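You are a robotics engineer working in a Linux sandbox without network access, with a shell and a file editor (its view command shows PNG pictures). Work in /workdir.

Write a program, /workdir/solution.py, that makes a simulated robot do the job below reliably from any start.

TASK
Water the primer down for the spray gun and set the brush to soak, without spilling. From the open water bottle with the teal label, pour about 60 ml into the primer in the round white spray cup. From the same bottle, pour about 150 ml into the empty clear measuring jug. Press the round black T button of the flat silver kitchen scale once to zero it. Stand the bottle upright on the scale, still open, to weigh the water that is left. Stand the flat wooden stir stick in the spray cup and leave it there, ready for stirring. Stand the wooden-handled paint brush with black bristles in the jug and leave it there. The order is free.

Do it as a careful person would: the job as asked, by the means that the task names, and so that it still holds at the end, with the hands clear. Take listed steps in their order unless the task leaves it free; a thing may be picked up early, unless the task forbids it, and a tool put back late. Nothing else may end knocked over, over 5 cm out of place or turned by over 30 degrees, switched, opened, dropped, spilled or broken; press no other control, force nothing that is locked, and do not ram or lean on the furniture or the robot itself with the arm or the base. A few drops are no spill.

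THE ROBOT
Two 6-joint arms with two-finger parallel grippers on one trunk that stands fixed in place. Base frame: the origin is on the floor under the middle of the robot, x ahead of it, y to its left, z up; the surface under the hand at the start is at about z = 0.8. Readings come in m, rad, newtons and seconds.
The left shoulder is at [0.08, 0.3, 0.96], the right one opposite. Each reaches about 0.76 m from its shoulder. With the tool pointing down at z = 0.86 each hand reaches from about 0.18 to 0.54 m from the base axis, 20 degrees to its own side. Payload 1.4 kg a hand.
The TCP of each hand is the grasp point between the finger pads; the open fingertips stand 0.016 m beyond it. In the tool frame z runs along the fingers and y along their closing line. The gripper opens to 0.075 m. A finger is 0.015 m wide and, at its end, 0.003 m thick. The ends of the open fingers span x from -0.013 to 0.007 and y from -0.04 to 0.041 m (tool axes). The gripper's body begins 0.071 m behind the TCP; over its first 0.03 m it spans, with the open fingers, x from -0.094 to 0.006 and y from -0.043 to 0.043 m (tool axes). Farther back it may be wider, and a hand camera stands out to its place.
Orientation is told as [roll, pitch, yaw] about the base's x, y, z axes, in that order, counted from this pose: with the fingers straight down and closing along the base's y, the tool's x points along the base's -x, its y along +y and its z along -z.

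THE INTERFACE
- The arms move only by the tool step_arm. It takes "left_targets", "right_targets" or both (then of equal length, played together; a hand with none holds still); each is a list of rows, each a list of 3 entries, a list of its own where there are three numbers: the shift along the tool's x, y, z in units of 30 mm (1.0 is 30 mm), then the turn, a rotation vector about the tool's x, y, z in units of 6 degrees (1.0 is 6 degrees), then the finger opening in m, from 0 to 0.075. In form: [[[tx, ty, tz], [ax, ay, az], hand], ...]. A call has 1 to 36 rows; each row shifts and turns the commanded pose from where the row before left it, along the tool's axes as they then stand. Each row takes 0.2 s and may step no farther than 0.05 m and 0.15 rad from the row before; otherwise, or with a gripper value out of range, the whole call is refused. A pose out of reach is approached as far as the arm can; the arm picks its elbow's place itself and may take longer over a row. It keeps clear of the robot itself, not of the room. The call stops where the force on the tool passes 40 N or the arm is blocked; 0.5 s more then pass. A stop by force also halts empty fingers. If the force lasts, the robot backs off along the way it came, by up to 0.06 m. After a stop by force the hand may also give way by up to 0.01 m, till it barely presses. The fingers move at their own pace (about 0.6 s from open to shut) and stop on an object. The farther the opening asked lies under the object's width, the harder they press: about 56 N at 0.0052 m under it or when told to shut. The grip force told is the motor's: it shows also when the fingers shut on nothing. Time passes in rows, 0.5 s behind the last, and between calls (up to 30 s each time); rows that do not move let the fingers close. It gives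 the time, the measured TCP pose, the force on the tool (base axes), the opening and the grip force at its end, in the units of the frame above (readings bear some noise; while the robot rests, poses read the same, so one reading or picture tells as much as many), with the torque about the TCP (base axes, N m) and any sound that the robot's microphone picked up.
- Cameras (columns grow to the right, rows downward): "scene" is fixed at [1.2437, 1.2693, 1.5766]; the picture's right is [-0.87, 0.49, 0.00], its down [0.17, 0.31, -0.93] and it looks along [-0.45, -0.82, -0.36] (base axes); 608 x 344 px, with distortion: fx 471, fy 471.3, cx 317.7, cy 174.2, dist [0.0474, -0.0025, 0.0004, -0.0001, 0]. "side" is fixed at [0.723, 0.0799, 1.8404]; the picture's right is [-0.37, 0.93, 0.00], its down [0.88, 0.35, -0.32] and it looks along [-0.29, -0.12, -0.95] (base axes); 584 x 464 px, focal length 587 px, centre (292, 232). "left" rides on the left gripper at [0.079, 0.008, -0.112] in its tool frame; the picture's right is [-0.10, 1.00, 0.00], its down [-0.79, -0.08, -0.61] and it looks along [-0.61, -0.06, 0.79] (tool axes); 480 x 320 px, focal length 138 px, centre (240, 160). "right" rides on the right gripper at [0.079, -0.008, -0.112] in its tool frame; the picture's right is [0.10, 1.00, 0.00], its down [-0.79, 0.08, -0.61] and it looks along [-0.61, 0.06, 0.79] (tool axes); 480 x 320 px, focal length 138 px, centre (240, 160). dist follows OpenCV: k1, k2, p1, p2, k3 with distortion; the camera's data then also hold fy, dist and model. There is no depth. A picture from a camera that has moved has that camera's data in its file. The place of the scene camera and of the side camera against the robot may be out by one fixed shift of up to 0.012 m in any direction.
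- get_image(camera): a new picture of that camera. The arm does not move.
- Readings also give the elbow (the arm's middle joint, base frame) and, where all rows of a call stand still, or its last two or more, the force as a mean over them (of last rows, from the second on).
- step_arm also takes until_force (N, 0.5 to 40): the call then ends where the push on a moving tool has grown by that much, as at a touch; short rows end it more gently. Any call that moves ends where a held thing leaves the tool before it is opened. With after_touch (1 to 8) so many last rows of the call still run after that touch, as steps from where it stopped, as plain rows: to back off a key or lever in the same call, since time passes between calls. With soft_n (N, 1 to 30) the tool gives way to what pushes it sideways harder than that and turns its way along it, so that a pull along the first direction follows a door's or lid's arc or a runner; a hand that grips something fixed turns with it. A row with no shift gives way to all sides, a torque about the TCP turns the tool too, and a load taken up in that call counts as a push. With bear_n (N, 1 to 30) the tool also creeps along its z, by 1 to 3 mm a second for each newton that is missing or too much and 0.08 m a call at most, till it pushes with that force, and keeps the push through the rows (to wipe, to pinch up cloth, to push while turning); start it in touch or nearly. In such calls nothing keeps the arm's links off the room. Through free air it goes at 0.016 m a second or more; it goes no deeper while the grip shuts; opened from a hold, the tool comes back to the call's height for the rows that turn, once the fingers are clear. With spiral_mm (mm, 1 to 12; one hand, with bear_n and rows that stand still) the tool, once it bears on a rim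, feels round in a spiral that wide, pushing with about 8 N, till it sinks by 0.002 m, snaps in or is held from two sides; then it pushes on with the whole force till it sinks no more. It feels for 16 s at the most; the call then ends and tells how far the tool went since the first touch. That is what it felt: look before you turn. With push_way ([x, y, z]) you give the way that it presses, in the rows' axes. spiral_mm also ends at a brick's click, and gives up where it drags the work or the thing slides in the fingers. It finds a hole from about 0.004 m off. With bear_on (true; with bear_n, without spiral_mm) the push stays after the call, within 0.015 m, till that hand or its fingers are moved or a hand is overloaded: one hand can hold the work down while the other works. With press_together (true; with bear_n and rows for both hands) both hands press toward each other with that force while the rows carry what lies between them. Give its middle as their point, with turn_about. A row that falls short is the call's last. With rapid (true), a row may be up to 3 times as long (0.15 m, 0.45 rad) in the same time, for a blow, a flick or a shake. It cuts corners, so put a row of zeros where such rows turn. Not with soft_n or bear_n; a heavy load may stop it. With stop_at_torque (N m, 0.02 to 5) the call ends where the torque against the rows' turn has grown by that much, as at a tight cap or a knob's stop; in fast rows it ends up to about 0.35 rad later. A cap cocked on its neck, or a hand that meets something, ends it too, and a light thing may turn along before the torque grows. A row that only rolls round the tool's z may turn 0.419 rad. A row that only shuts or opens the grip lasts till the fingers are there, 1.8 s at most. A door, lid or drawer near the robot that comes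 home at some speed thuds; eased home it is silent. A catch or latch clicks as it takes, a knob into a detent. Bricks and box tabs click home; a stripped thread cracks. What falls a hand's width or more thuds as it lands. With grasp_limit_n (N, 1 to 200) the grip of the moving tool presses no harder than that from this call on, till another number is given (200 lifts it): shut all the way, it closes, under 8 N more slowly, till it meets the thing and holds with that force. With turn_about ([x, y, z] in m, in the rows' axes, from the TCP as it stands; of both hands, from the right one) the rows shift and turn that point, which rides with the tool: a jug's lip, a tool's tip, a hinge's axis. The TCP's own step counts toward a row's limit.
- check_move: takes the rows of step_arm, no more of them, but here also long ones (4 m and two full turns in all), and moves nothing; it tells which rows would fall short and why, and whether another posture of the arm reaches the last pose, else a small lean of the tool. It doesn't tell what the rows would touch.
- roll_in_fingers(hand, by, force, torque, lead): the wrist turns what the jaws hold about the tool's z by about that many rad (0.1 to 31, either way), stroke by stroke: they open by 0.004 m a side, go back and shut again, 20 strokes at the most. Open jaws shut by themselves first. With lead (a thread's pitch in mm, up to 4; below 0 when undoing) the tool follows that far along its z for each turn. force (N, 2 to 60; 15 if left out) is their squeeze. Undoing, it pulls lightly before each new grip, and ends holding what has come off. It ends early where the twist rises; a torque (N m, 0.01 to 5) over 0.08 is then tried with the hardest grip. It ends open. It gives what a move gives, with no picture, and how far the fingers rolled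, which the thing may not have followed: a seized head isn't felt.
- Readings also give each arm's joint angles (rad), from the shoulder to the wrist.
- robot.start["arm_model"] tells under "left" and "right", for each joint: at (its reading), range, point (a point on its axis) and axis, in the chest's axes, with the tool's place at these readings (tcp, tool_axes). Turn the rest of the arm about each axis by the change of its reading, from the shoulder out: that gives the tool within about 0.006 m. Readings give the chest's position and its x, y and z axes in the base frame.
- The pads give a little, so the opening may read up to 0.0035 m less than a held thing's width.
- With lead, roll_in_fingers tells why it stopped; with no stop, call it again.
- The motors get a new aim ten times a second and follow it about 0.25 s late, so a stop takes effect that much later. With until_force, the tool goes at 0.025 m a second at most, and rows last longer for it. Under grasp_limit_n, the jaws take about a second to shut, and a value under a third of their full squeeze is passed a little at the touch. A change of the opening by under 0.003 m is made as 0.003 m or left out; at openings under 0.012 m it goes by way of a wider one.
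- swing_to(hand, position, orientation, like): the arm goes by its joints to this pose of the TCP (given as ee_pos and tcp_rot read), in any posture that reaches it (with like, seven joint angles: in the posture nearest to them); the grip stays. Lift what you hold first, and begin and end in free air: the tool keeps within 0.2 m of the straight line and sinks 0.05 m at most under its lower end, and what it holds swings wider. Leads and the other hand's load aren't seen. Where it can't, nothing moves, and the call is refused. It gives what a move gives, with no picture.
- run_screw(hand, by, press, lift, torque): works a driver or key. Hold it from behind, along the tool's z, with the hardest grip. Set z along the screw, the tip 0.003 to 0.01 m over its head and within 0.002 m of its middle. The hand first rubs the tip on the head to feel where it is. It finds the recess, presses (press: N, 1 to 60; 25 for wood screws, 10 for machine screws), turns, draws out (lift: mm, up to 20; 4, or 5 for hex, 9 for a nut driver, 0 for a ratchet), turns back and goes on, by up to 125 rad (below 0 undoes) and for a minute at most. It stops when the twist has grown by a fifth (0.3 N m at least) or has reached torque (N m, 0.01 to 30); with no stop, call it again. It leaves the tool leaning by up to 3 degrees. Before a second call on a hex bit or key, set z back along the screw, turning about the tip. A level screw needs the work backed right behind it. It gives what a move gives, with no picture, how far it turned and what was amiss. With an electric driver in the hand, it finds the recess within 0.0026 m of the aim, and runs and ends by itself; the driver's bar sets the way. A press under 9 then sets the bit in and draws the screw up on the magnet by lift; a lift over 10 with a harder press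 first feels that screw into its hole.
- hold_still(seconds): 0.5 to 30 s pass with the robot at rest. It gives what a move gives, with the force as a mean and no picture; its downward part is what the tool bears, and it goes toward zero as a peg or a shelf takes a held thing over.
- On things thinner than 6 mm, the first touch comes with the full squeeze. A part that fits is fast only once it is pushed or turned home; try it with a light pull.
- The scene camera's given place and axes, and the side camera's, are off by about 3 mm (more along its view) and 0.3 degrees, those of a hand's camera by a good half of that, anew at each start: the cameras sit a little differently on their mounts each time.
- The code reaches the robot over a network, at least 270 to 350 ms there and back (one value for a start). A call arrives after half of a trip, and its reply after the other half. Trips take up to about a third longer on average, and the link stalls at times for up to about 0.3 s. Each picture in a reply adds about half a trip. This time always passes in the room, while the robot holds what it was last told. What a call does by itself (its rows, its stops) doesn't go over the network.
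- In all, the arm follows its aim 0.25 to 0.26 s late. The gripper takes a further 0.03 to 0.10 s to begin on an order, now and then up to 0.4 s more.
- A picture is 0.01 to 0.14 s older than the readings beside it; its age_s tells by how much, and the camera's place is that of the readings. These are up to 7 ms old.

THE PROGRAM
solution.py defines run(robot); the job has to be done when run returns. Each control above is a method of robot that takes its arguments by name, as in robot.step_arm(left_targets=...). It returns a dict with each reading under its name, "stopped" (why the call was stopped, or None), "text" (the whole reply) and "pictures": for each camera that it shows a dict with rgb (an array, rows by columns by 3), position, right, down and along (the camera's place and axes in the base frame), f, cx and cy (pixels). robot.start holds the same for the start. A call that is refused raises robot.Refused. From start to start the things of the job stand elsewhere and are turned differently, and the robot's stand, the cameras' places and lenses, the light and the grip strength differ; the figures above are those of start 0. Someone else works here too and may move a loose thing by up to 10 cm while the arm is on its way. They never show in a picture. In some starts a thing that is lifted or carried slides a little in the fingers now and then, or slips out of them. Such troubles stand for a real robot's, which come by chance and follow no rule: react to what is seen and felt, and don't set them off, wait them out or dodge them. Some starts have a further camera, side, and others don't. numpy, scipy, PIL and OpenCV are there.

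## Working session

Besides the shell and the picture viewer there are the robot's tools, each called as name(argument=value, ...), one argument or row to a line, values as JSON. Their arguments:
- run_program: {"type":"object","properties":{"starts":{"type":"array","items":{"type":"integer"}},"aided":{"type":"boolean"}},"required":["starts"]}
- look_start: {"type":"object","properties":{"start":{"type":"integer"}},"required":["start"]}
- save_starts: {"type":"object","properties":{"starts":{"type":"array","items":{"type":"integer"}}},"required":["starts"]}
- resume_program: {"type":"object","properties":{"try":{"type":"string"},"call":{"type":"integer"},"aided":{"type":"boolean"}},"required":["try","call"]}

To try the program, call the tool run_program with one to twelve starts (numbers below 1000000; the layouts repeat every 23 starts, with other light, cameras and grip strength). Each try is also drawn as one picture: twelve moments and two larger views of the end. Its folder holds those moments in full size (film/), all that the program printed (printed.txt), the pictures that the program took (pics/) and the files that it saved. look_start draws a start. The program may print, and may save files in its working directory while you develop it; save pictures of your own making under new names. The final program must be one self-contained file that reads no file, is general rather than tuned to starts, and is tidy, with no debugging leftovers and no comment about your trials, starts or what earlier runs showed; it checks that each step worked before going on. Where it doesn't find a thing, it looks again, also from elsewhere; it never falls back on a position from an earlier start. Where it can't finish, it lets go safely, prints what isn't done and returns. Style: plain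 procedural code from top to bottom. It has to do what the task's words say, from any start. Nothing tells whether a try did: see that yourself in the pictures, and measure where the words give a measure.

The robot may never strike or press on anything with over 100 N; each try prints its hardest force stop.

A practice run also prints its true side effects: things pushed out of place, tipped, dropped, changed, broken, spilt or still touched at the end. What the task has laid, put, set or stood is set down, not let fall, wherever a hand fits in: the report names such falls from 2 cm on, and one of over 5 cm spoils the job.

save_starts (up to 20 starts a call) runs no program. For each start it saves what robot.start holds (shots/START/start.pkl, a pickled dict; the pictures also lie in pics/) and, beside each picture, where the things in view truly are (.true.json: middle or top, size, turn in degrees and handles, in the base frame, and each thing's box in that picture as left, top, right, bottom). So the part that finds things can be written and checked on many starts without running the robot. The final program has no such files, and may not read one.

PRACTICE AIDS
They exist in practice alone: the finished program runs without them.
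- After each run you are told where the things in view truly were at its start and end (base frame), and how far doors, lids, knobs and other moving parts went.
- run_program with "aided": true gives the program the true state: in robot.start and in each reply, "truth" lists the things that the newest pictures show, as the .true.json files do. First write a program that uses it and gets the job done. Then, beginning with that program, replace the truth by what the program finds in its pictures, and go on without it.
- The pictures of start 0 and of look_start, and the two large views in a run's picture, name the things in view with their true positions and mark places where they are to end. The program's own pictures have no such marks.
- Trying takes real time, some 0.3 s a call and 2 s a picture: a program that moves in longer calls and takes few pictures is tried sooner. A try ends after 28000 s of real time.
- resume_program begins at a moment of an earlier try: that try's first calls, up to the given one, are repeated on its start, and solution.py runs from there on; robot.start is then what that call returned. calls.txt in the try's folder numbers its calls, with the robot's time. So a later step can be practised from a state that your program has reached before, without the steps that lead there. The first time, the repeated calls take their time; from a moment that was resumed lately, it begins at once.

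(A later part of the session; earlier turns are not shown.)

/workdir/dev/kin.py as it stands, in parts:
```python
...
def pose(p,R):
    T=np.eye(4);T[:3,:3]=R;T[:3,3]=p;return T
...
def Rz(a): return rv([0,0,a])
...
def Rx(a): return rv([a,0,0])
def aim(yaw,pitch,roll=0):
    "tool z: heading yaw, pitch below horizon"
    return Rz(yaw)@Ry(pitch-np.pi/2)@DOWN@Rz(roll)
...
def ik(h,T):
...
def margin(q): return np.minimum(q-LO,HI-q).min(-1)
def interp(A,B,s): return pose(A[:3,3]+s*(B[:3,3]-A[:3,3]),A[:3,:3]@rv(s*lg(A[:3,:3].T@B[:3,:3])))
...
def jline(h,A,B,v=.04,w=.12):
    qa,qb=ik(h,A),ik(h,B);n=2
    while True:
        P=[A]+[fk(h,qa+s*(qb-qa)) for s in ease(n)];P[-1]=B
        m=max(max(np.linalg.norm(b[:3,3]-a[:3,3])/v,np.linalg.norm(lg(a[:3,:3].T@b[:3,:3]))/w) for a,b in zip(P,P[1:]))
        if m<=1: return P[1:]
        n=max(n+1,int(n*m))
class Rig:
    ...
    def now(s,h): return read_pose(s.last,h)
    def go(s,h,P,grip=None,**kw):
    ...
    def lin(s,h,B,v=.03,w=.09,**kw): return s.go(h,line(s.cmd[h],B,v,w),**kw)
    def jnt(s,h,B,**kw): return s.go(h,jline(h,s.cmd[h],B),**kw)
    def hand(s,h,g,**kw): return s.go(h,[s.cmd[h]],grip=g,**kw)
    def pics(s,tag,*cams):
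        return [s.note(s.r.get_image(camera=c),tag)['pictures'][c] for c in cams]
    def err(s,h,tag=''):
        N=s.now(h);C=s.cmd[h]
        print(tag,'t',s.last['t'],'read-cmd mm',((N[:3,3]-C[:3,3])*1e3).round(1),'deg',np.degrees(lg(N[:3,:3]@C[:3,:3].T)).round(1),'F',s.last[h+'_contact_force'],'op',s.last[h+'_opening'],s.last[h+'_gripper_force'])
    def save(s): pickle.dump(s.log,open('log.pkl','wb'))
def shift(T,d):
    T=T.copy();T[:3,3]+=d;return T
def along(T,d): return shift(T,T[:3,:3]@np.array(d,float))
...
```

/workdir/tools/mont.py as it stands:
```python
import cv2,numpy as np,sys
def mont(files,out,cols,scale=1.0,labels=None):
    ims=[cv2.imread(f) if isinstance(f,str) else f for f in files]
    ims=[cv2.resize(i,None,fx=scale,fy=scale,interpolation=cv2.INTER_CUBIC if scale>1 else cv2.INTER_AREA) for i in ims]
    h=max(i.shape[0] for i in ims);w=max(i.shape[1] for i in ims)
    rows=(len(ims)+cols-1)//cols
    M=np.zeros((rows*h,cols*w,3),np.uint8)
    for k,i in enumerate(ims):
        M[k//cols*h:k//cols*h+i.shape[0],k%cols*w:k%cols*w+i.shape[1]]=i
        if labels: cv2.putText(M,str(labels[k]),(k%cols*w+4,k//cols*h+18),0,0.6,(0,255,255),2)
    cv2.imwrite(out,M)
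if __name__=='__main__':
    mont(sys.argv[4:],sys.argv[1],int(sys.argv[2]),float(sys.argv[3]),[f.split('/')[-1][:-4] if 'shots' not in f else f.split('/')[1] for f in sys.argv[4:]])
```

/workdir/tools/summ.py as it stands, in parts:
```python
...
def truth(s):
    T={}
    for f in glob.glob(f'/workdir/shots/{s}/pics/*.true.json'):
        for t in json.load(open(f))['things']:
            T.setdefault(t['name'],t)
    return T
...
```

```bash
cd /workdir; tail -20 runs/006_start3/printed.txt; cat runs/006_start3/calls.txt; ls runs/006_start3 runs/006_start3/pics
```

```text
[-0.30798515  0.96390863  1.0640677  -0.0088077  -0.22452702  0.10669658]
 t 5.6 read-cmd mm [-1.6  3.3  3. ] deg [ 0.1 -0.2  0.7] F [1.6, -0.2, 1.5] op 0.075 0.0
 t 9.4 read-cmd mm [1.  2.5 9.2] deg [-0.1 -0.8  0.3] F [1.9, 0.0, 1.0] op 0.075 0.1
 t 12.3 read-cmd mm [-1.6  3.   4.2] deg [ 0.1 -0.7 -0. ] F [-8.4, 3.3, -0.1] op 0.075 0.1
1 1.5 s step_arm
2 5.6 s step_arm
3 5.9 s get_image
4 6.5 s get_image
5 7.0 s get_image
6 9.4 s step_arm
7 9.8 s get_image
8 10.3 s get_image
9 10.8 s get_image
10 12.3 s step_arm
11 12.6 s get_image
12 14.5 s step_arm
runs/006_start3:
calls.txt
film
film.png
pics
printed.txt
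solution.py

runs/006_start3/pics:
000_left.json
000_left.png
000_right.json
000_right.png
000_scene.json
000_scene.png
000_side.json
000_side.png
004_left.json
004_left.png
005_side.json
005_side.png
006_scene.json
006_scene.png
008_left.json
008_left.png
009_side.json
009_side.png
010_scene.json
010_scene.png
012_left.json
012_left.png
```

```bash
cd /workdir; python3 - <<'E'
import sys; sys.path.insert(0,'dev')
from kin import *
print(ik('right',pose([.5,-.1,1.1],aim(np.radians(70),1.2))))
print(ik('right',pose([.48,-.05,1.06],aim(np.radians(50),.7))))
E
python3 - <<'E'
s=open('/workdir/dev/kin.py').read()
s=s.replace("qa,qb=ik(h,A),ik(h,B);n=2\n    while True:","qa,qb=ik(h,A),ik(h,B);n=2\n    assert margin(qb)>-.01,qb\n    for _ in range(20):")
open('/workdir/dev/kin.py','w').write(s)
E
python3 tools/mont.py v/a.png 3 1.2 runs/006_start3/pics/0{04,05,06,08,09,10,12}_*.png
```

```text
[ 0.39509115  0.84410155 -0.74752586  1.79979655  0.26983437 -0.79149575]
[ 0.45332865  0.27500004  1.39198648  0.64874864  0.31667497 -0.27965146]
```

View /workdir/v/a.png

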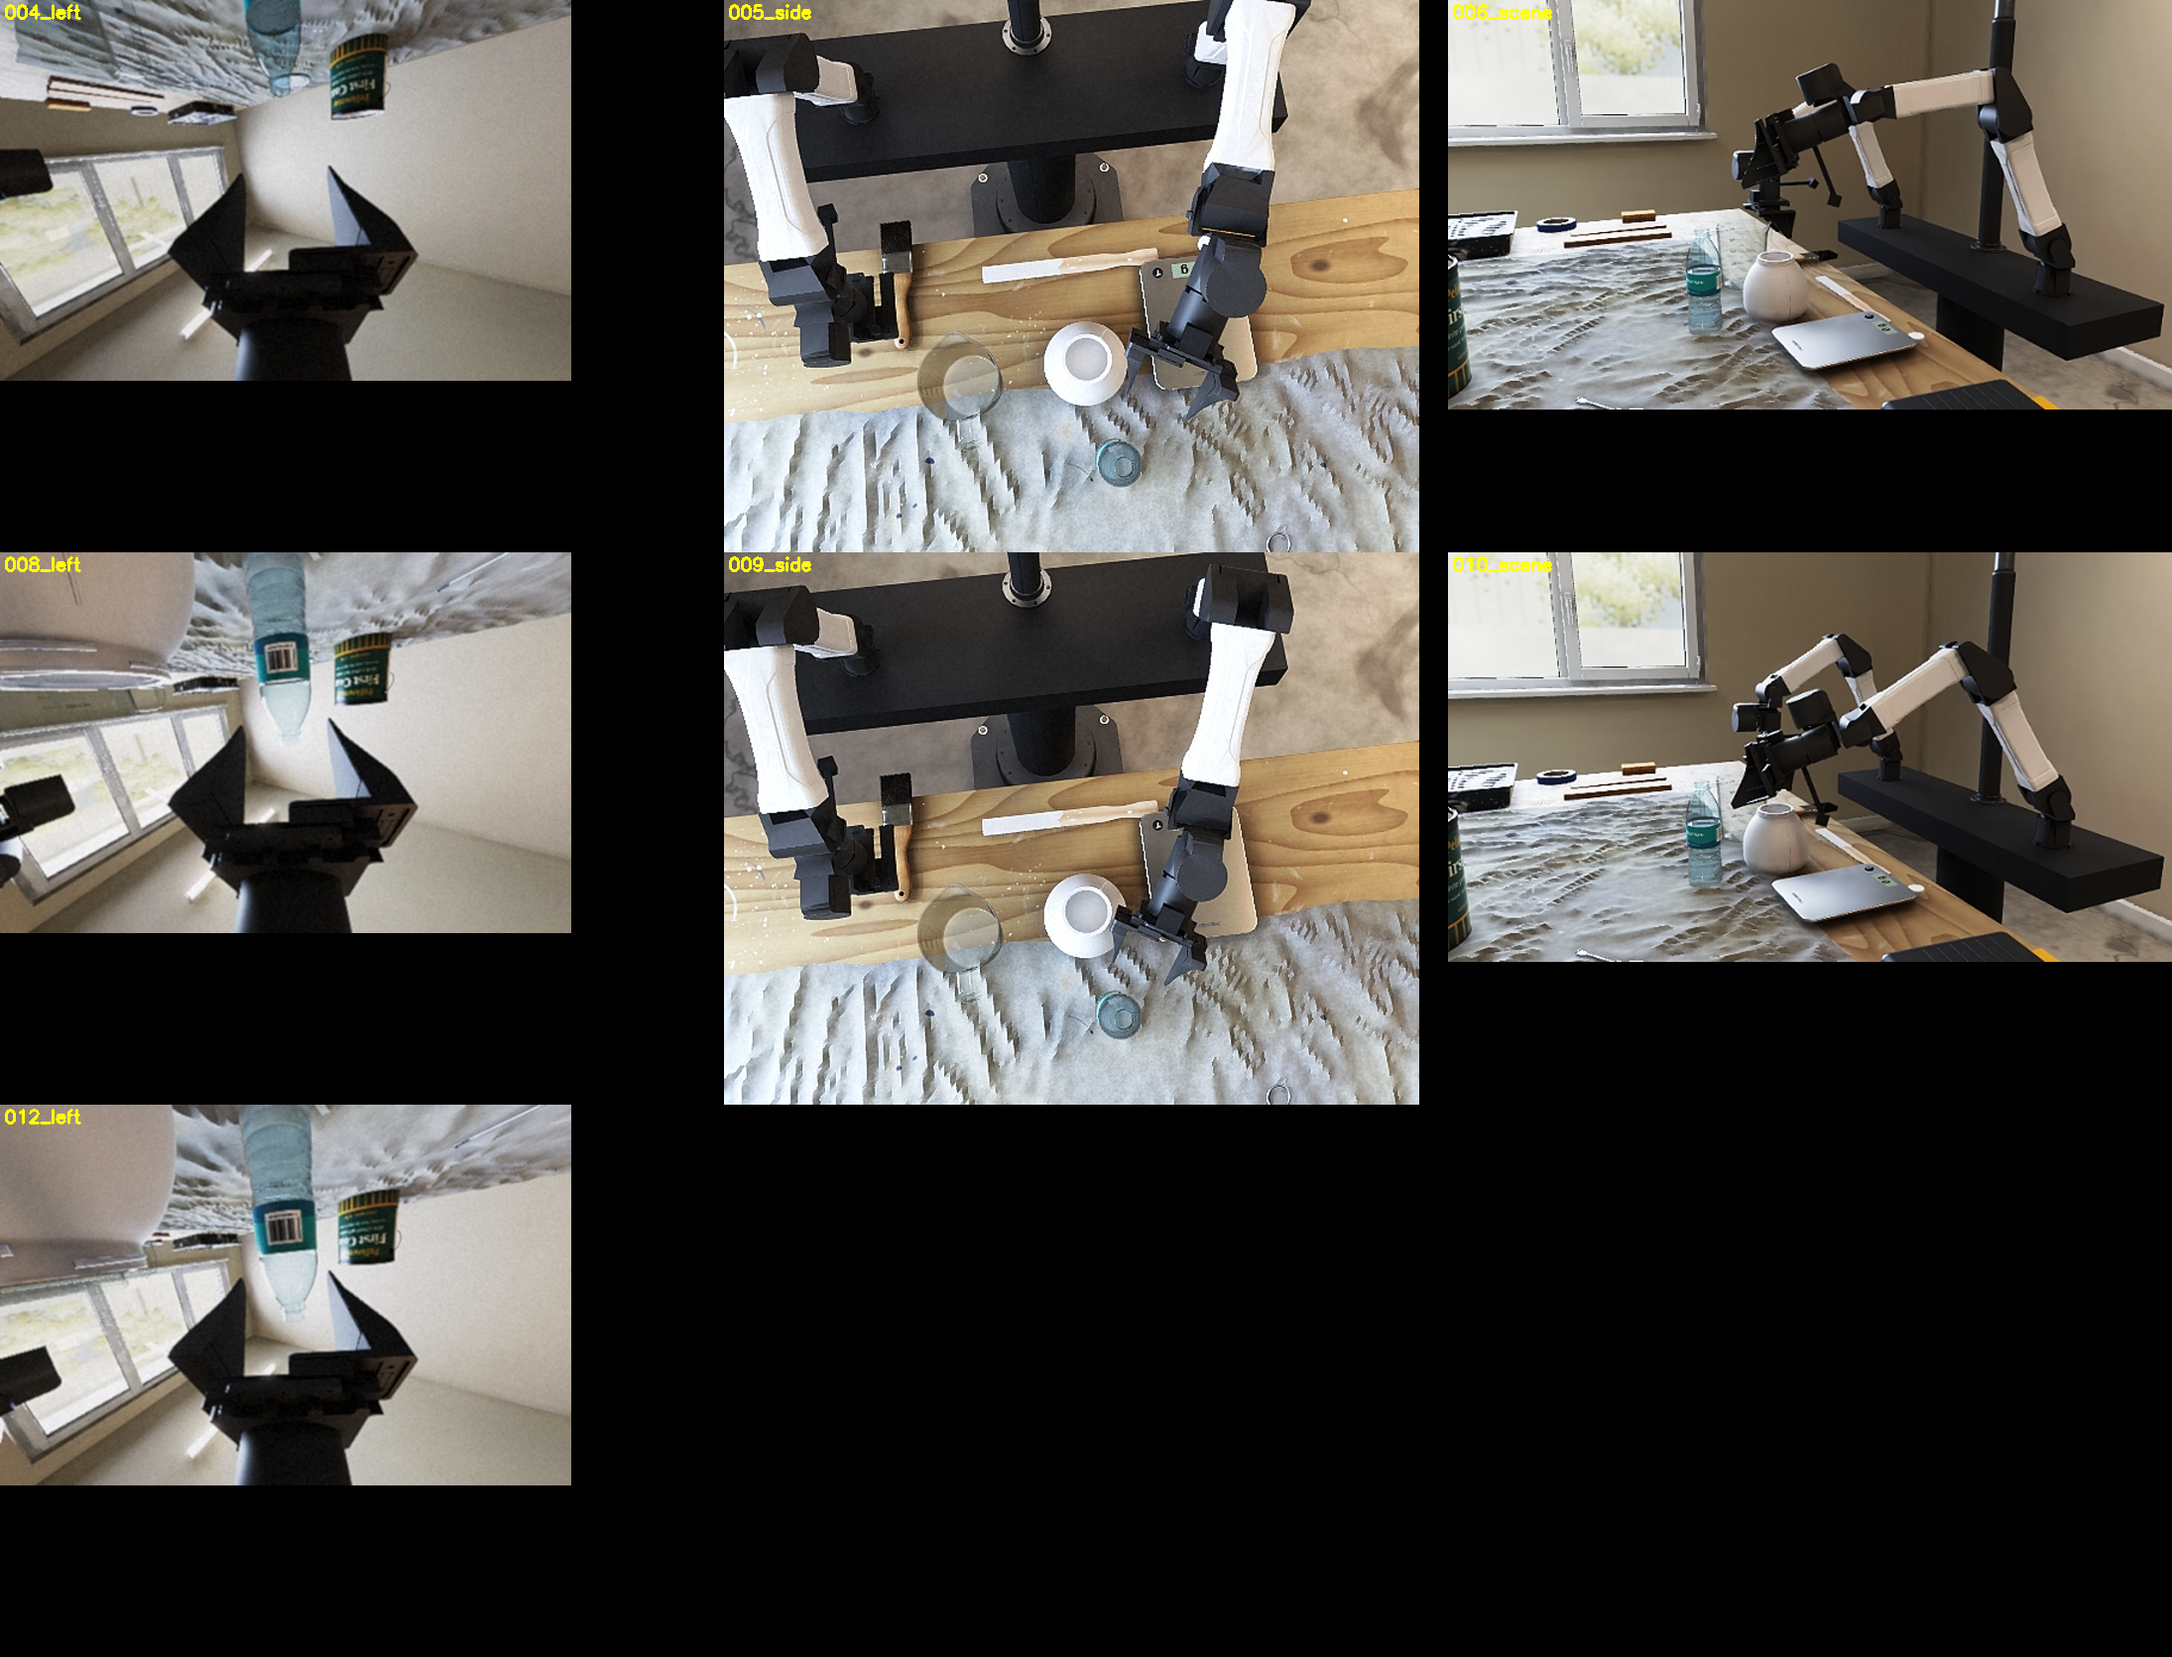

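```bash
cd /workdir; cat > solution.py <<'E'
import sys; sys.path.insert(0,'/workdir/dev')
from kin import *
def run(robot):
    g=Rig(robot)
    try: main(g)
    finally: g.save()
def tb(g,tag):
    t=g.truth['water bottle'];print(tag,{k:v for k,v in t.items() if k not in('name','size')},'tcp',g.now('left')[:3,3])
def main(g):
    T=g.truth;b=np.array(T['water bottle']['centre']);pan=np.array(T['kitchen scale pan']['top']);cup=np.array(T['spray cup']['centre']);jug=np.array(T['measuring jug']['centre'])
    L,R='left','right'
    yaw=np.arctan2(b[1]-.3,b[0]-.06)-.25;pit=np.radians(25)
    G=pose([b[0],b[1],.912],aim(yaw,pit));G=along(G,[0,0,.004])
    B0=pose([b[0],b[1],.8],np.eye(3));H=np.linalg.inv(B0)@G
    g.lin(L,shift(g.cmd[L],[0,0,.08]))
    g.jnt(L,shift(along(G,[0,0,-.1]),[0,0,.12]))
    g.lin(L,along(G,[0,0,-.06]));g.err(L);g.pics('pre',L)
    g.lin(L,G,v=.015);g.err(L);g.pics('at',L,'side','scene');tb(g,'at')
    g.hand(L,0,grasp_limit_n=20);g.err(L,'shut');g.pics('shut',L,'side');tb(g,'shut')
    g.lin(L,shift(G,[0,0,.06]),v=.015);g.err(L,'lift');g.pics('lift',L,'side','scene');tb(g,'lift')
    S=pose(pan,Rz(-yaw-.15))@H
    def weigh(tag):
        g.jnt(L,shift(S,[0,0,.04]));g.err(L,'over');g.pics('over',L,'side','scene');tb(g,'over')
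        g.lin(L,shift(S,[0,0,-.01]),v=.006,until_force=4);g.err(L,'down');g.pics('down',L,'side');tb(g,'down')
        C=g.cmd[L]
        g.hand(L,.075);g.err(L,'open');g.pics('open',L,'side','scene');tb(g,'open')
        g.lin(L,shift(along(C,[0,0,-.07]),[0,0,0]))
        g.jnt(L,pose(pan+[-.12,0,.11],aim(0,1.25)));g.pics(tag,L,'side','scene');tb(g,'weigh')
    weigh('w0')
    def regrasp():
        b=np.array(g.truth['water bottle']['centre']);S2=pose([b[0],b[1],pan[2]],Rz(-yaw-.15))@H
        g.jnt(L,along(S2,[0,0,-.07]));g.lin(L,S2,v=.015);g.err(L,'at');g.hand(L,0,grasp_limit_n=20);g.err(L,'shut');g.pics('shut',L,'side');tb(g,'shut')
        g.lin(L,shift(S2,[0,0,.12]),v=.015)
    regrasp()
    jy=np.arctan2(jug[1]-.3,jug[0]-.06)
    def P(th,c,zl,hd):
        Rb=Rz(hd)@Rx(th)
        lip=np.array([0,-.011,.199])
        return pose(np.array([c[0],c[1],zl])-Rb@lip,Rb@Rz(-yaw))@H
    c=jug+Rz(jy)@np.array([0,.02,0])
    g.jnt(L,P(0,c+Rz(jy)@np.array([0,.05,0]),1.14,jy));g.pics('t0',L,'side','scene');tb(g,'t0')
    th0=0
    zl=lambda t:np.interp(t,[0,30,50,70,90],[1.14,1.09,1.03,.99,.975])
    for th in [30,45,55,62,68,72,76]:
        g.go(L,[P(np.radians(t),c+Rz(jy)@np.array([0,.05*max(0,1-t/40),0]),zl(t),jy) for t in np.linspace(th0,th,int((th-th0)/1.5)+1)[1:]]);th0=th
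        g.err(L,'tilt %d'%th);g.pics('t%d'%th,L,'side','scene');tb(g,th)
    g.go(L,[P(np.radians(t),c+Rz(jy)@np.array([0,.05*max(0,1-t/40),0]),zl(t),jy) for t in np.linspace(th0,0,30)[1:]])
    g.jnt(L,shift(S,[0,0,.12]))
    weigh('w1')
E
```

```text
(no output)
```

run_program(
  starts=[3],
  aided=true,
)

```text
start 3: the program crashed; ended at 49 s after 37 calls; force stops 0; side effects: water bottle broken; water bottle is still touched; picture: runs/007_start3/film.png
truly, at the start (base frame, m): kitchen scale tare button middle [0.404, 0.175, 0.819], slid to -0.0 (shut 0.0, open 0.002); water bottle middle [0.697, 0.063, 0.9], turned 111.0 degrees; spray cup middle [0.543, 0.034, 0.86], turned -18.0 degrees; measuring jug middle [0.568, -0.154, 0.873], turned 2.0 degrees; kitchen scale pan top [0.508, 0.23, 0.818], turned -90.0 degrees; stir stick middle [0.37, 0.03, 0.802], turned -90.0 degrees; paint brush middle [0.369, -0.265, 0.808], turned -180.0 degrees; water bottle cap middle [0.36, 0.27, 0.805], turned -90.0 degrees; kitchen scale middle [0.49, 0.23, 0.809], turned -90.0 degrees
truly, at the end (base frame, m): kitchen scale tare button middle [0.404, 0.175, 0.819], slid to -0.0 (shut 0.0, open 0.002); water bottle middle [0.509, 0.217, 0.993], turned 129.0 degrees; spray cup middle [0.543, 0.034, 0.86], turned -18.0 degrees; measuring jug middle [0.568, -0.154, 0.873], turned 2.0 degrees; kitchen scale pan top [0.508, 0.23, 0.818], turned -90.0 degrees; stir stick middle [0.37, 0.03, 0.802], turned -90.0 degrees; paint brush middle [0.369, -0.265, 0.808], turned -180.0 degrees; kitchen scale middle [0.49, 0.23, 0.809], turned -90.0 degrees; water bottle cap middle [0.36, 0.27, 0.805], turned -90.0 degrees; paint can key middle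 [0.884, 0.271, 0.803], turned -51.0 degrees
truly, parts that move: kitchen scale tare button slides from 0 (shut) to 2 (open) mm: -0 at the start, -0 to -0 on the way, -0 at the end
5 3.8 6.5] deg [ 0.  -0.8  0.4] F [0.5, 0.8, 1.0] op 0.054 16.0
shut {'centre': [0.695, 0.06, 0.9], 'yaw': 110.0, 'tilt': 0, 'foot_top_z': [0.8, 1.0]} tcp [0.7005 0.0647 0.9168]
lift t 18.4 read-cmd mm [ -8.4   6.6 -35.1] deg [1.8 5.  0.3] F [-13.1, 4.0, -5.5] op 0.047 17.5
lift {'centre': [0.68, 0.066, 0.9], 'yaw': 104.0, 'tilt': 0, 'foot_top_z': [0.801, 1.0]} tcp [0.6916 0.0675 0.9352]
over t 23.1 read-cmd mm [ -5.9  -3.8 -15.4] deg [ 0.2  3.  -1. ] F [4.8, -1.9, -1.1] op 0.0465 16.0
over {'centre': [0.502, 0.221, 0.921], 'yaw': 128.0, 'tilt': 11, 'foot_top_z': [0.815, 1.027]} tcp [0.5057 0.2257 0.9529]
   ! ["stopped in row 4 (left hand): the force on the tool changed by as much as was asked; the commanded pose now lies on the row's line, as far along as the tool got"]
down t 26.4 read-cmd mm [0. 0. 0.] deg [0. 0. 0.] F [-1.6, -1.0, -0.6] op 0.0465 16.3
down {'centre': [0.502, 0.221, 0.921], 'yaw': 128.0, 'tilt': 11, 'foot_top_z': [0.815, 1.026]} tcp [0.5059 0.2249 0.9521]
open t 28.8 read-cmd mm [0.  0.2 0. ] deg [0. 0. 0.] F [-0.1, 0.1, 0.2] op 0.0745 0.1
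open {'centre': [0.522, 0.217, 0.918], 'yaw': 130.0, 'tilt': 0, 'foot_top_z': [0.818, 1.017]} tcp [0.5059 0.2251 0.9521]
weigh {'centre': [0.521, 0.218, 0.917], 'yaw': 130.0, 'tilt': 0, 'foot_top_z': [0.818, 1.017]} tcp [0.3868 0.2311 0.9287]
at t 41.8 read-cmd mm [-3.7  0.3 -1.9] deg [0.1 1.1 0.4] F [-4.8, 0.3, 0.8] op 0.0745 0.1
shut t 44.2 read-cmd mm [-1.1  0.8  0.4] deg [0.4 0.1 0.4] F [1.3, 0.3, 0.0] op 0.047 17.6
shut {'centre': [0.521, 0.217, 0.918], 'yaw': 129.0, 'tilt': 0, 'foot_top_z': [0.818, 1.017]} tcp [0.5235 0.2183 0.9287]
Traceback (most recent call last):
  File "solution.py", line 5, in run
    try: main(g)
         ~~~~^^^
  File "solution.py", line 41, in main
    g.jnt(L,P(0,c+Rz(jy)@np.array([0,.05,0]),1.14,jy));g.pics('t0',L,'side','scene');tb(g,'t0')
    ~~~~~^^^^^^^^^^^^^^^^^^^^^^^^^^^^^^^^^^^^^^^^^^^^^
  File "/workdir/dev/kin.py", line 76, in jnt
    def jnt(s,h,B,**kw): return s.go(h,jline(h,s.cmd[h],B),**kw)
                                       ~~~~~^^^^^^^^^^^^^^
  File "/workdir/dev/kin.py", line 47, in jline
    assert margin(qb)>-.01,qb
           ^^^^^^^^^^^^^^^
AssertionError: [-0.58352704  1.11284456 -0.12789708  0.65818347 -0.1320527   0.06197729]
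```

```bash
cd /workdir; head -12 runs/007_start3/printed.txt; ls runs/007_start3/pics/*.png | xargs -n1 basename | tr '\n' ' '; cat > tools/lp.py <<'E'
import pickle,sys,cv2,numpy as np
sys.path.insert(0,'/workdir/tools');from mont import mont
def load(run):
    import glob
    return pickle.load(open(glob.glob(f'/workdir/runs/{run}*/log.pkl')[0],'rb'))
def pics(log): return [(i,r['tag'],c,p) for i,r in enumerate(log) for c,p in r.get('pictures',{}).items()]
if __name__=='__main__':
    P=pics(load(sys.argv[1]));sel=sys.argv[4:]
    if not sel: print([(i,t,c) for i,t,c,p in P]);sys.exit()
    Q=[x for s in sel for x in P if s in(str(x[0]),x[1]+':'+x[2],':'+x[2])]
    mont([x[3]['rgb'][...,::-1].copy() for x in Q],'/workdir/v/a.png',int(sys.argv[2]),float(sys.argv[3]),[f'{x[0]} {x[1]}' for x in Q])
E
python3 tools/lp.py 007 3 1 at:left shut:left lift:left open:left w0:left open:side over:scene w0:side
```

```text
 t 8.2 read-cmd mm [0.5 2.2 9.1] deg [-0.  -0.7 -0.2] F [1.3, 1.1, 1.8] op 0.075 0.0
 t 10.8 read-cmd mm [-0.2  3.3  5.3] deg [-0.2 -0.8 -0.2] F [-12.6, 4.0, -0.1] op 0.075 0.1
at {'centre': [0.697, 0.063, 0.9], 'yaw': 111.0, 'tilt': 0, 'foot_top_z': [0.8, 0.999]} tcp [0.6998 0.0642 0.9156]
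shut t 14.6 read-cmd mm [0.5 3.8 6.5] deg [ 0.  -0.8  0.4] F [0.5, 0.8, 1.0] op 0.054 16.0
shut {'centre': [0.695, 0.06, 0.9], 'yaw': 110.0, 'tilt': 0, 'foot_top_z': [0.8, 1.0]} tcp [0.7005 0.0647 0.9168]
lift t 18.4 read-cmd mm [ -8.4   6.6 -35.1] deg [1.8 5.  0.3] F [-13.1, 4.0, -5.5] op 0.047 17.5
lift {'centre': [0.68, 0.066, 0.9], 'yaw': 104.0, 'tilt': 0, 'foot_top_z': [0.801, 1.0]} tcp [0.6916 0.0675 0.9352]
over t 23.1 read-cmd mm [ -5.9  -3.8 -15.4] deg [ 0.2  3.  -1. ] F [4.8, -1.9, -1.1] op 0.0465 16.0
over {'centre': [0.502, 0.221, 0.921], 'yaw': 128.0, 'tilt': 11, 'foot_top_z': [0.815, 1.027]} tcp [0.5057 0.2257 0.9529]
   ! ["stopped in row 4 (left hand): the force on the tool changed by as much as was asked; the commanded pose now lies on the row's line, as far along as the tool got"]
down t 26.4 read-cmd mm [0. 0. 0.] deg [0. 0. 0.] F [-1.6, -1.0, -0.6] op 0.0465 16.3
down {'centre': [0.502, 0.221, 0.921], 'yaw': 128.0, 'tilt': 11, 'foot_top_z': [0.815, 1.026]} tcp [0.5059 0.2249 0.9521]
000_left.png 000_right.png 000_scene.png 000_side.png 005_left.png 008_left.png 009_side.png 010_scene.png 012_left.png 013_side.png 016_left.png 017_side.png 018_scene.png 020_left.png 021_side.png 022_scene.png 024_left.png 025_side.png 027_left.png 028_side.png 030_scene.png 033_left.png 035_side.png 036_scene.png 041_left.png 042_side.png 
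```

View /workdir/v/a.png

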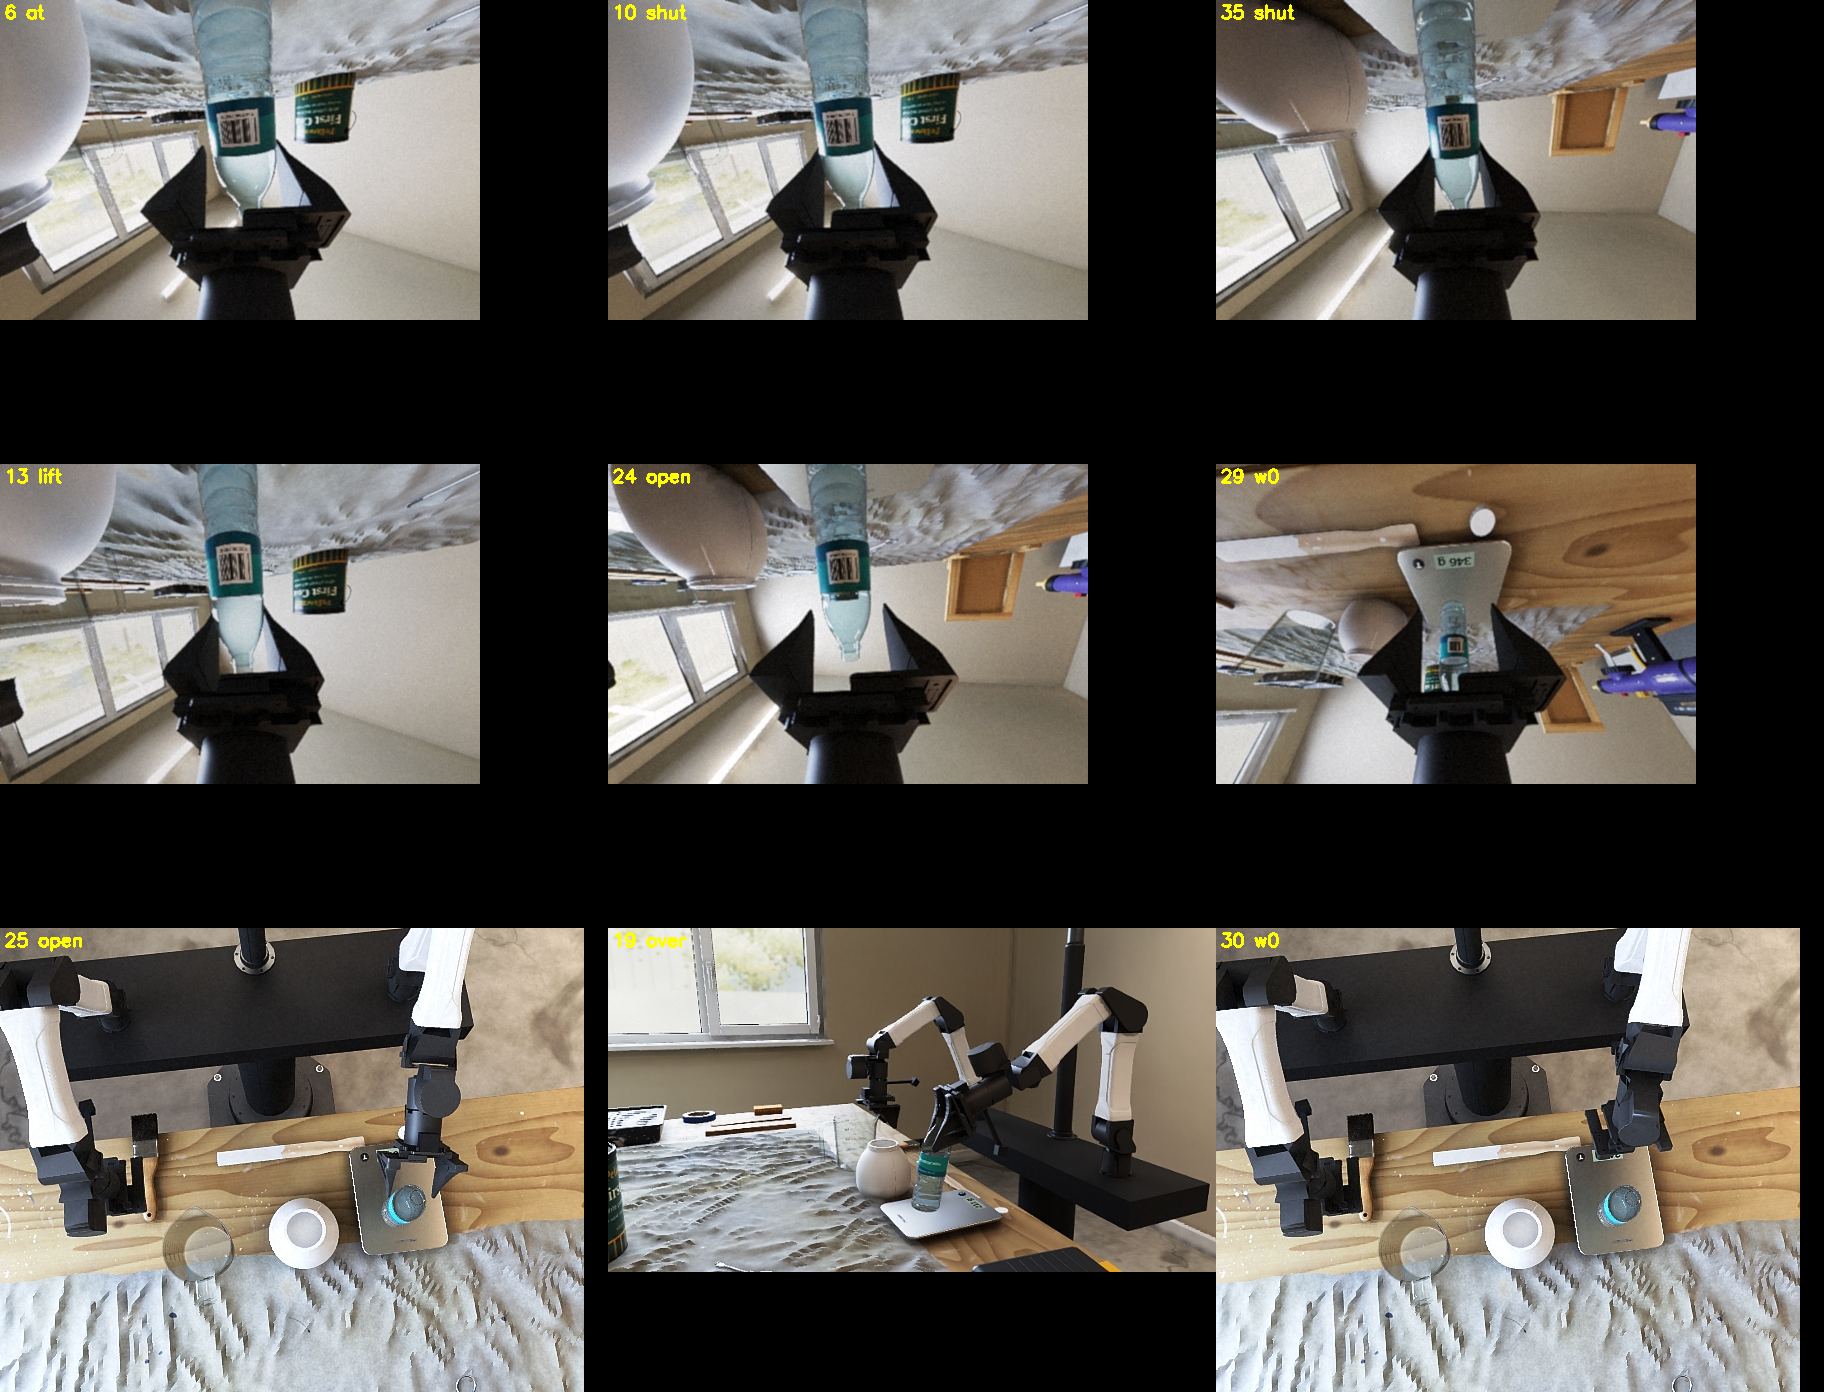

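```bash
cd /workdir; cat > solution.py <<'E'
import sys,os; sys.path.insert(0,'/workdir/dev')
from kin import *
def run(robot):
    g=Rig(robot)
    try: main(g)
    finally: g.save()
def tb(g,tag):
    t=g.truth['water bottle'];print('   ',tag,t['centre'],t['tilt'],t['size'],'tcp',g.now('left')[:3,3])
def main(g):
    n=int(os.getcwd().split('start')[-1]);F={1:5,24:7,47:9,70:11,93:13,116:15}[n];print('F',F)
    T=g.truth;b=np.array(T['water bottle']['centre'])
    L,R='left','right'
    yaw=np.arctan2(b[1]-.3,b[0]-.06)-.25;pit=np.radians(15)
    G=pose([b[0],b[1],.895],aim(yaw,pit));G=along(G,[0,0,.008])
    g.lin(L,shift(g.cmd[L],[0,0,.08]))
    g.jnt(L,shift(along(G,[0,0,-.1]),[0,0,.12]))
    g.lin(L,along(G,[0,0,-.06]))
    g.lin(L,G,v=.015);g.pics('at',L)
    g.hand(L,0,grasp_limit_n=F);g.err(L,'shut');g.pics('shut',L);tb(g,'shut')
    g.lin(L,shift(G,[0,0,.1]),v=.015);g.err(L,'lift');g.pics('lift',L);tb(g,'lift')
    g.lin(L,shift(G,[0,0,.1])@pose([0,0,0],Rz(.6)));g.err(L,'roll');g.pics('roll',L);tb(g,'roll')
    g.lin(L,shift(G,[0,0,.1]));g.err(L,'back');g.pics('back',L);tb(g,'back')
    g.lin(L,G,v=.015);g.hand(L,.075);g.pics('open',L);tb(g,'open')
    g.lin(L,along(G,[0,0,-.06]))
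E
```

```text
(no output)
```

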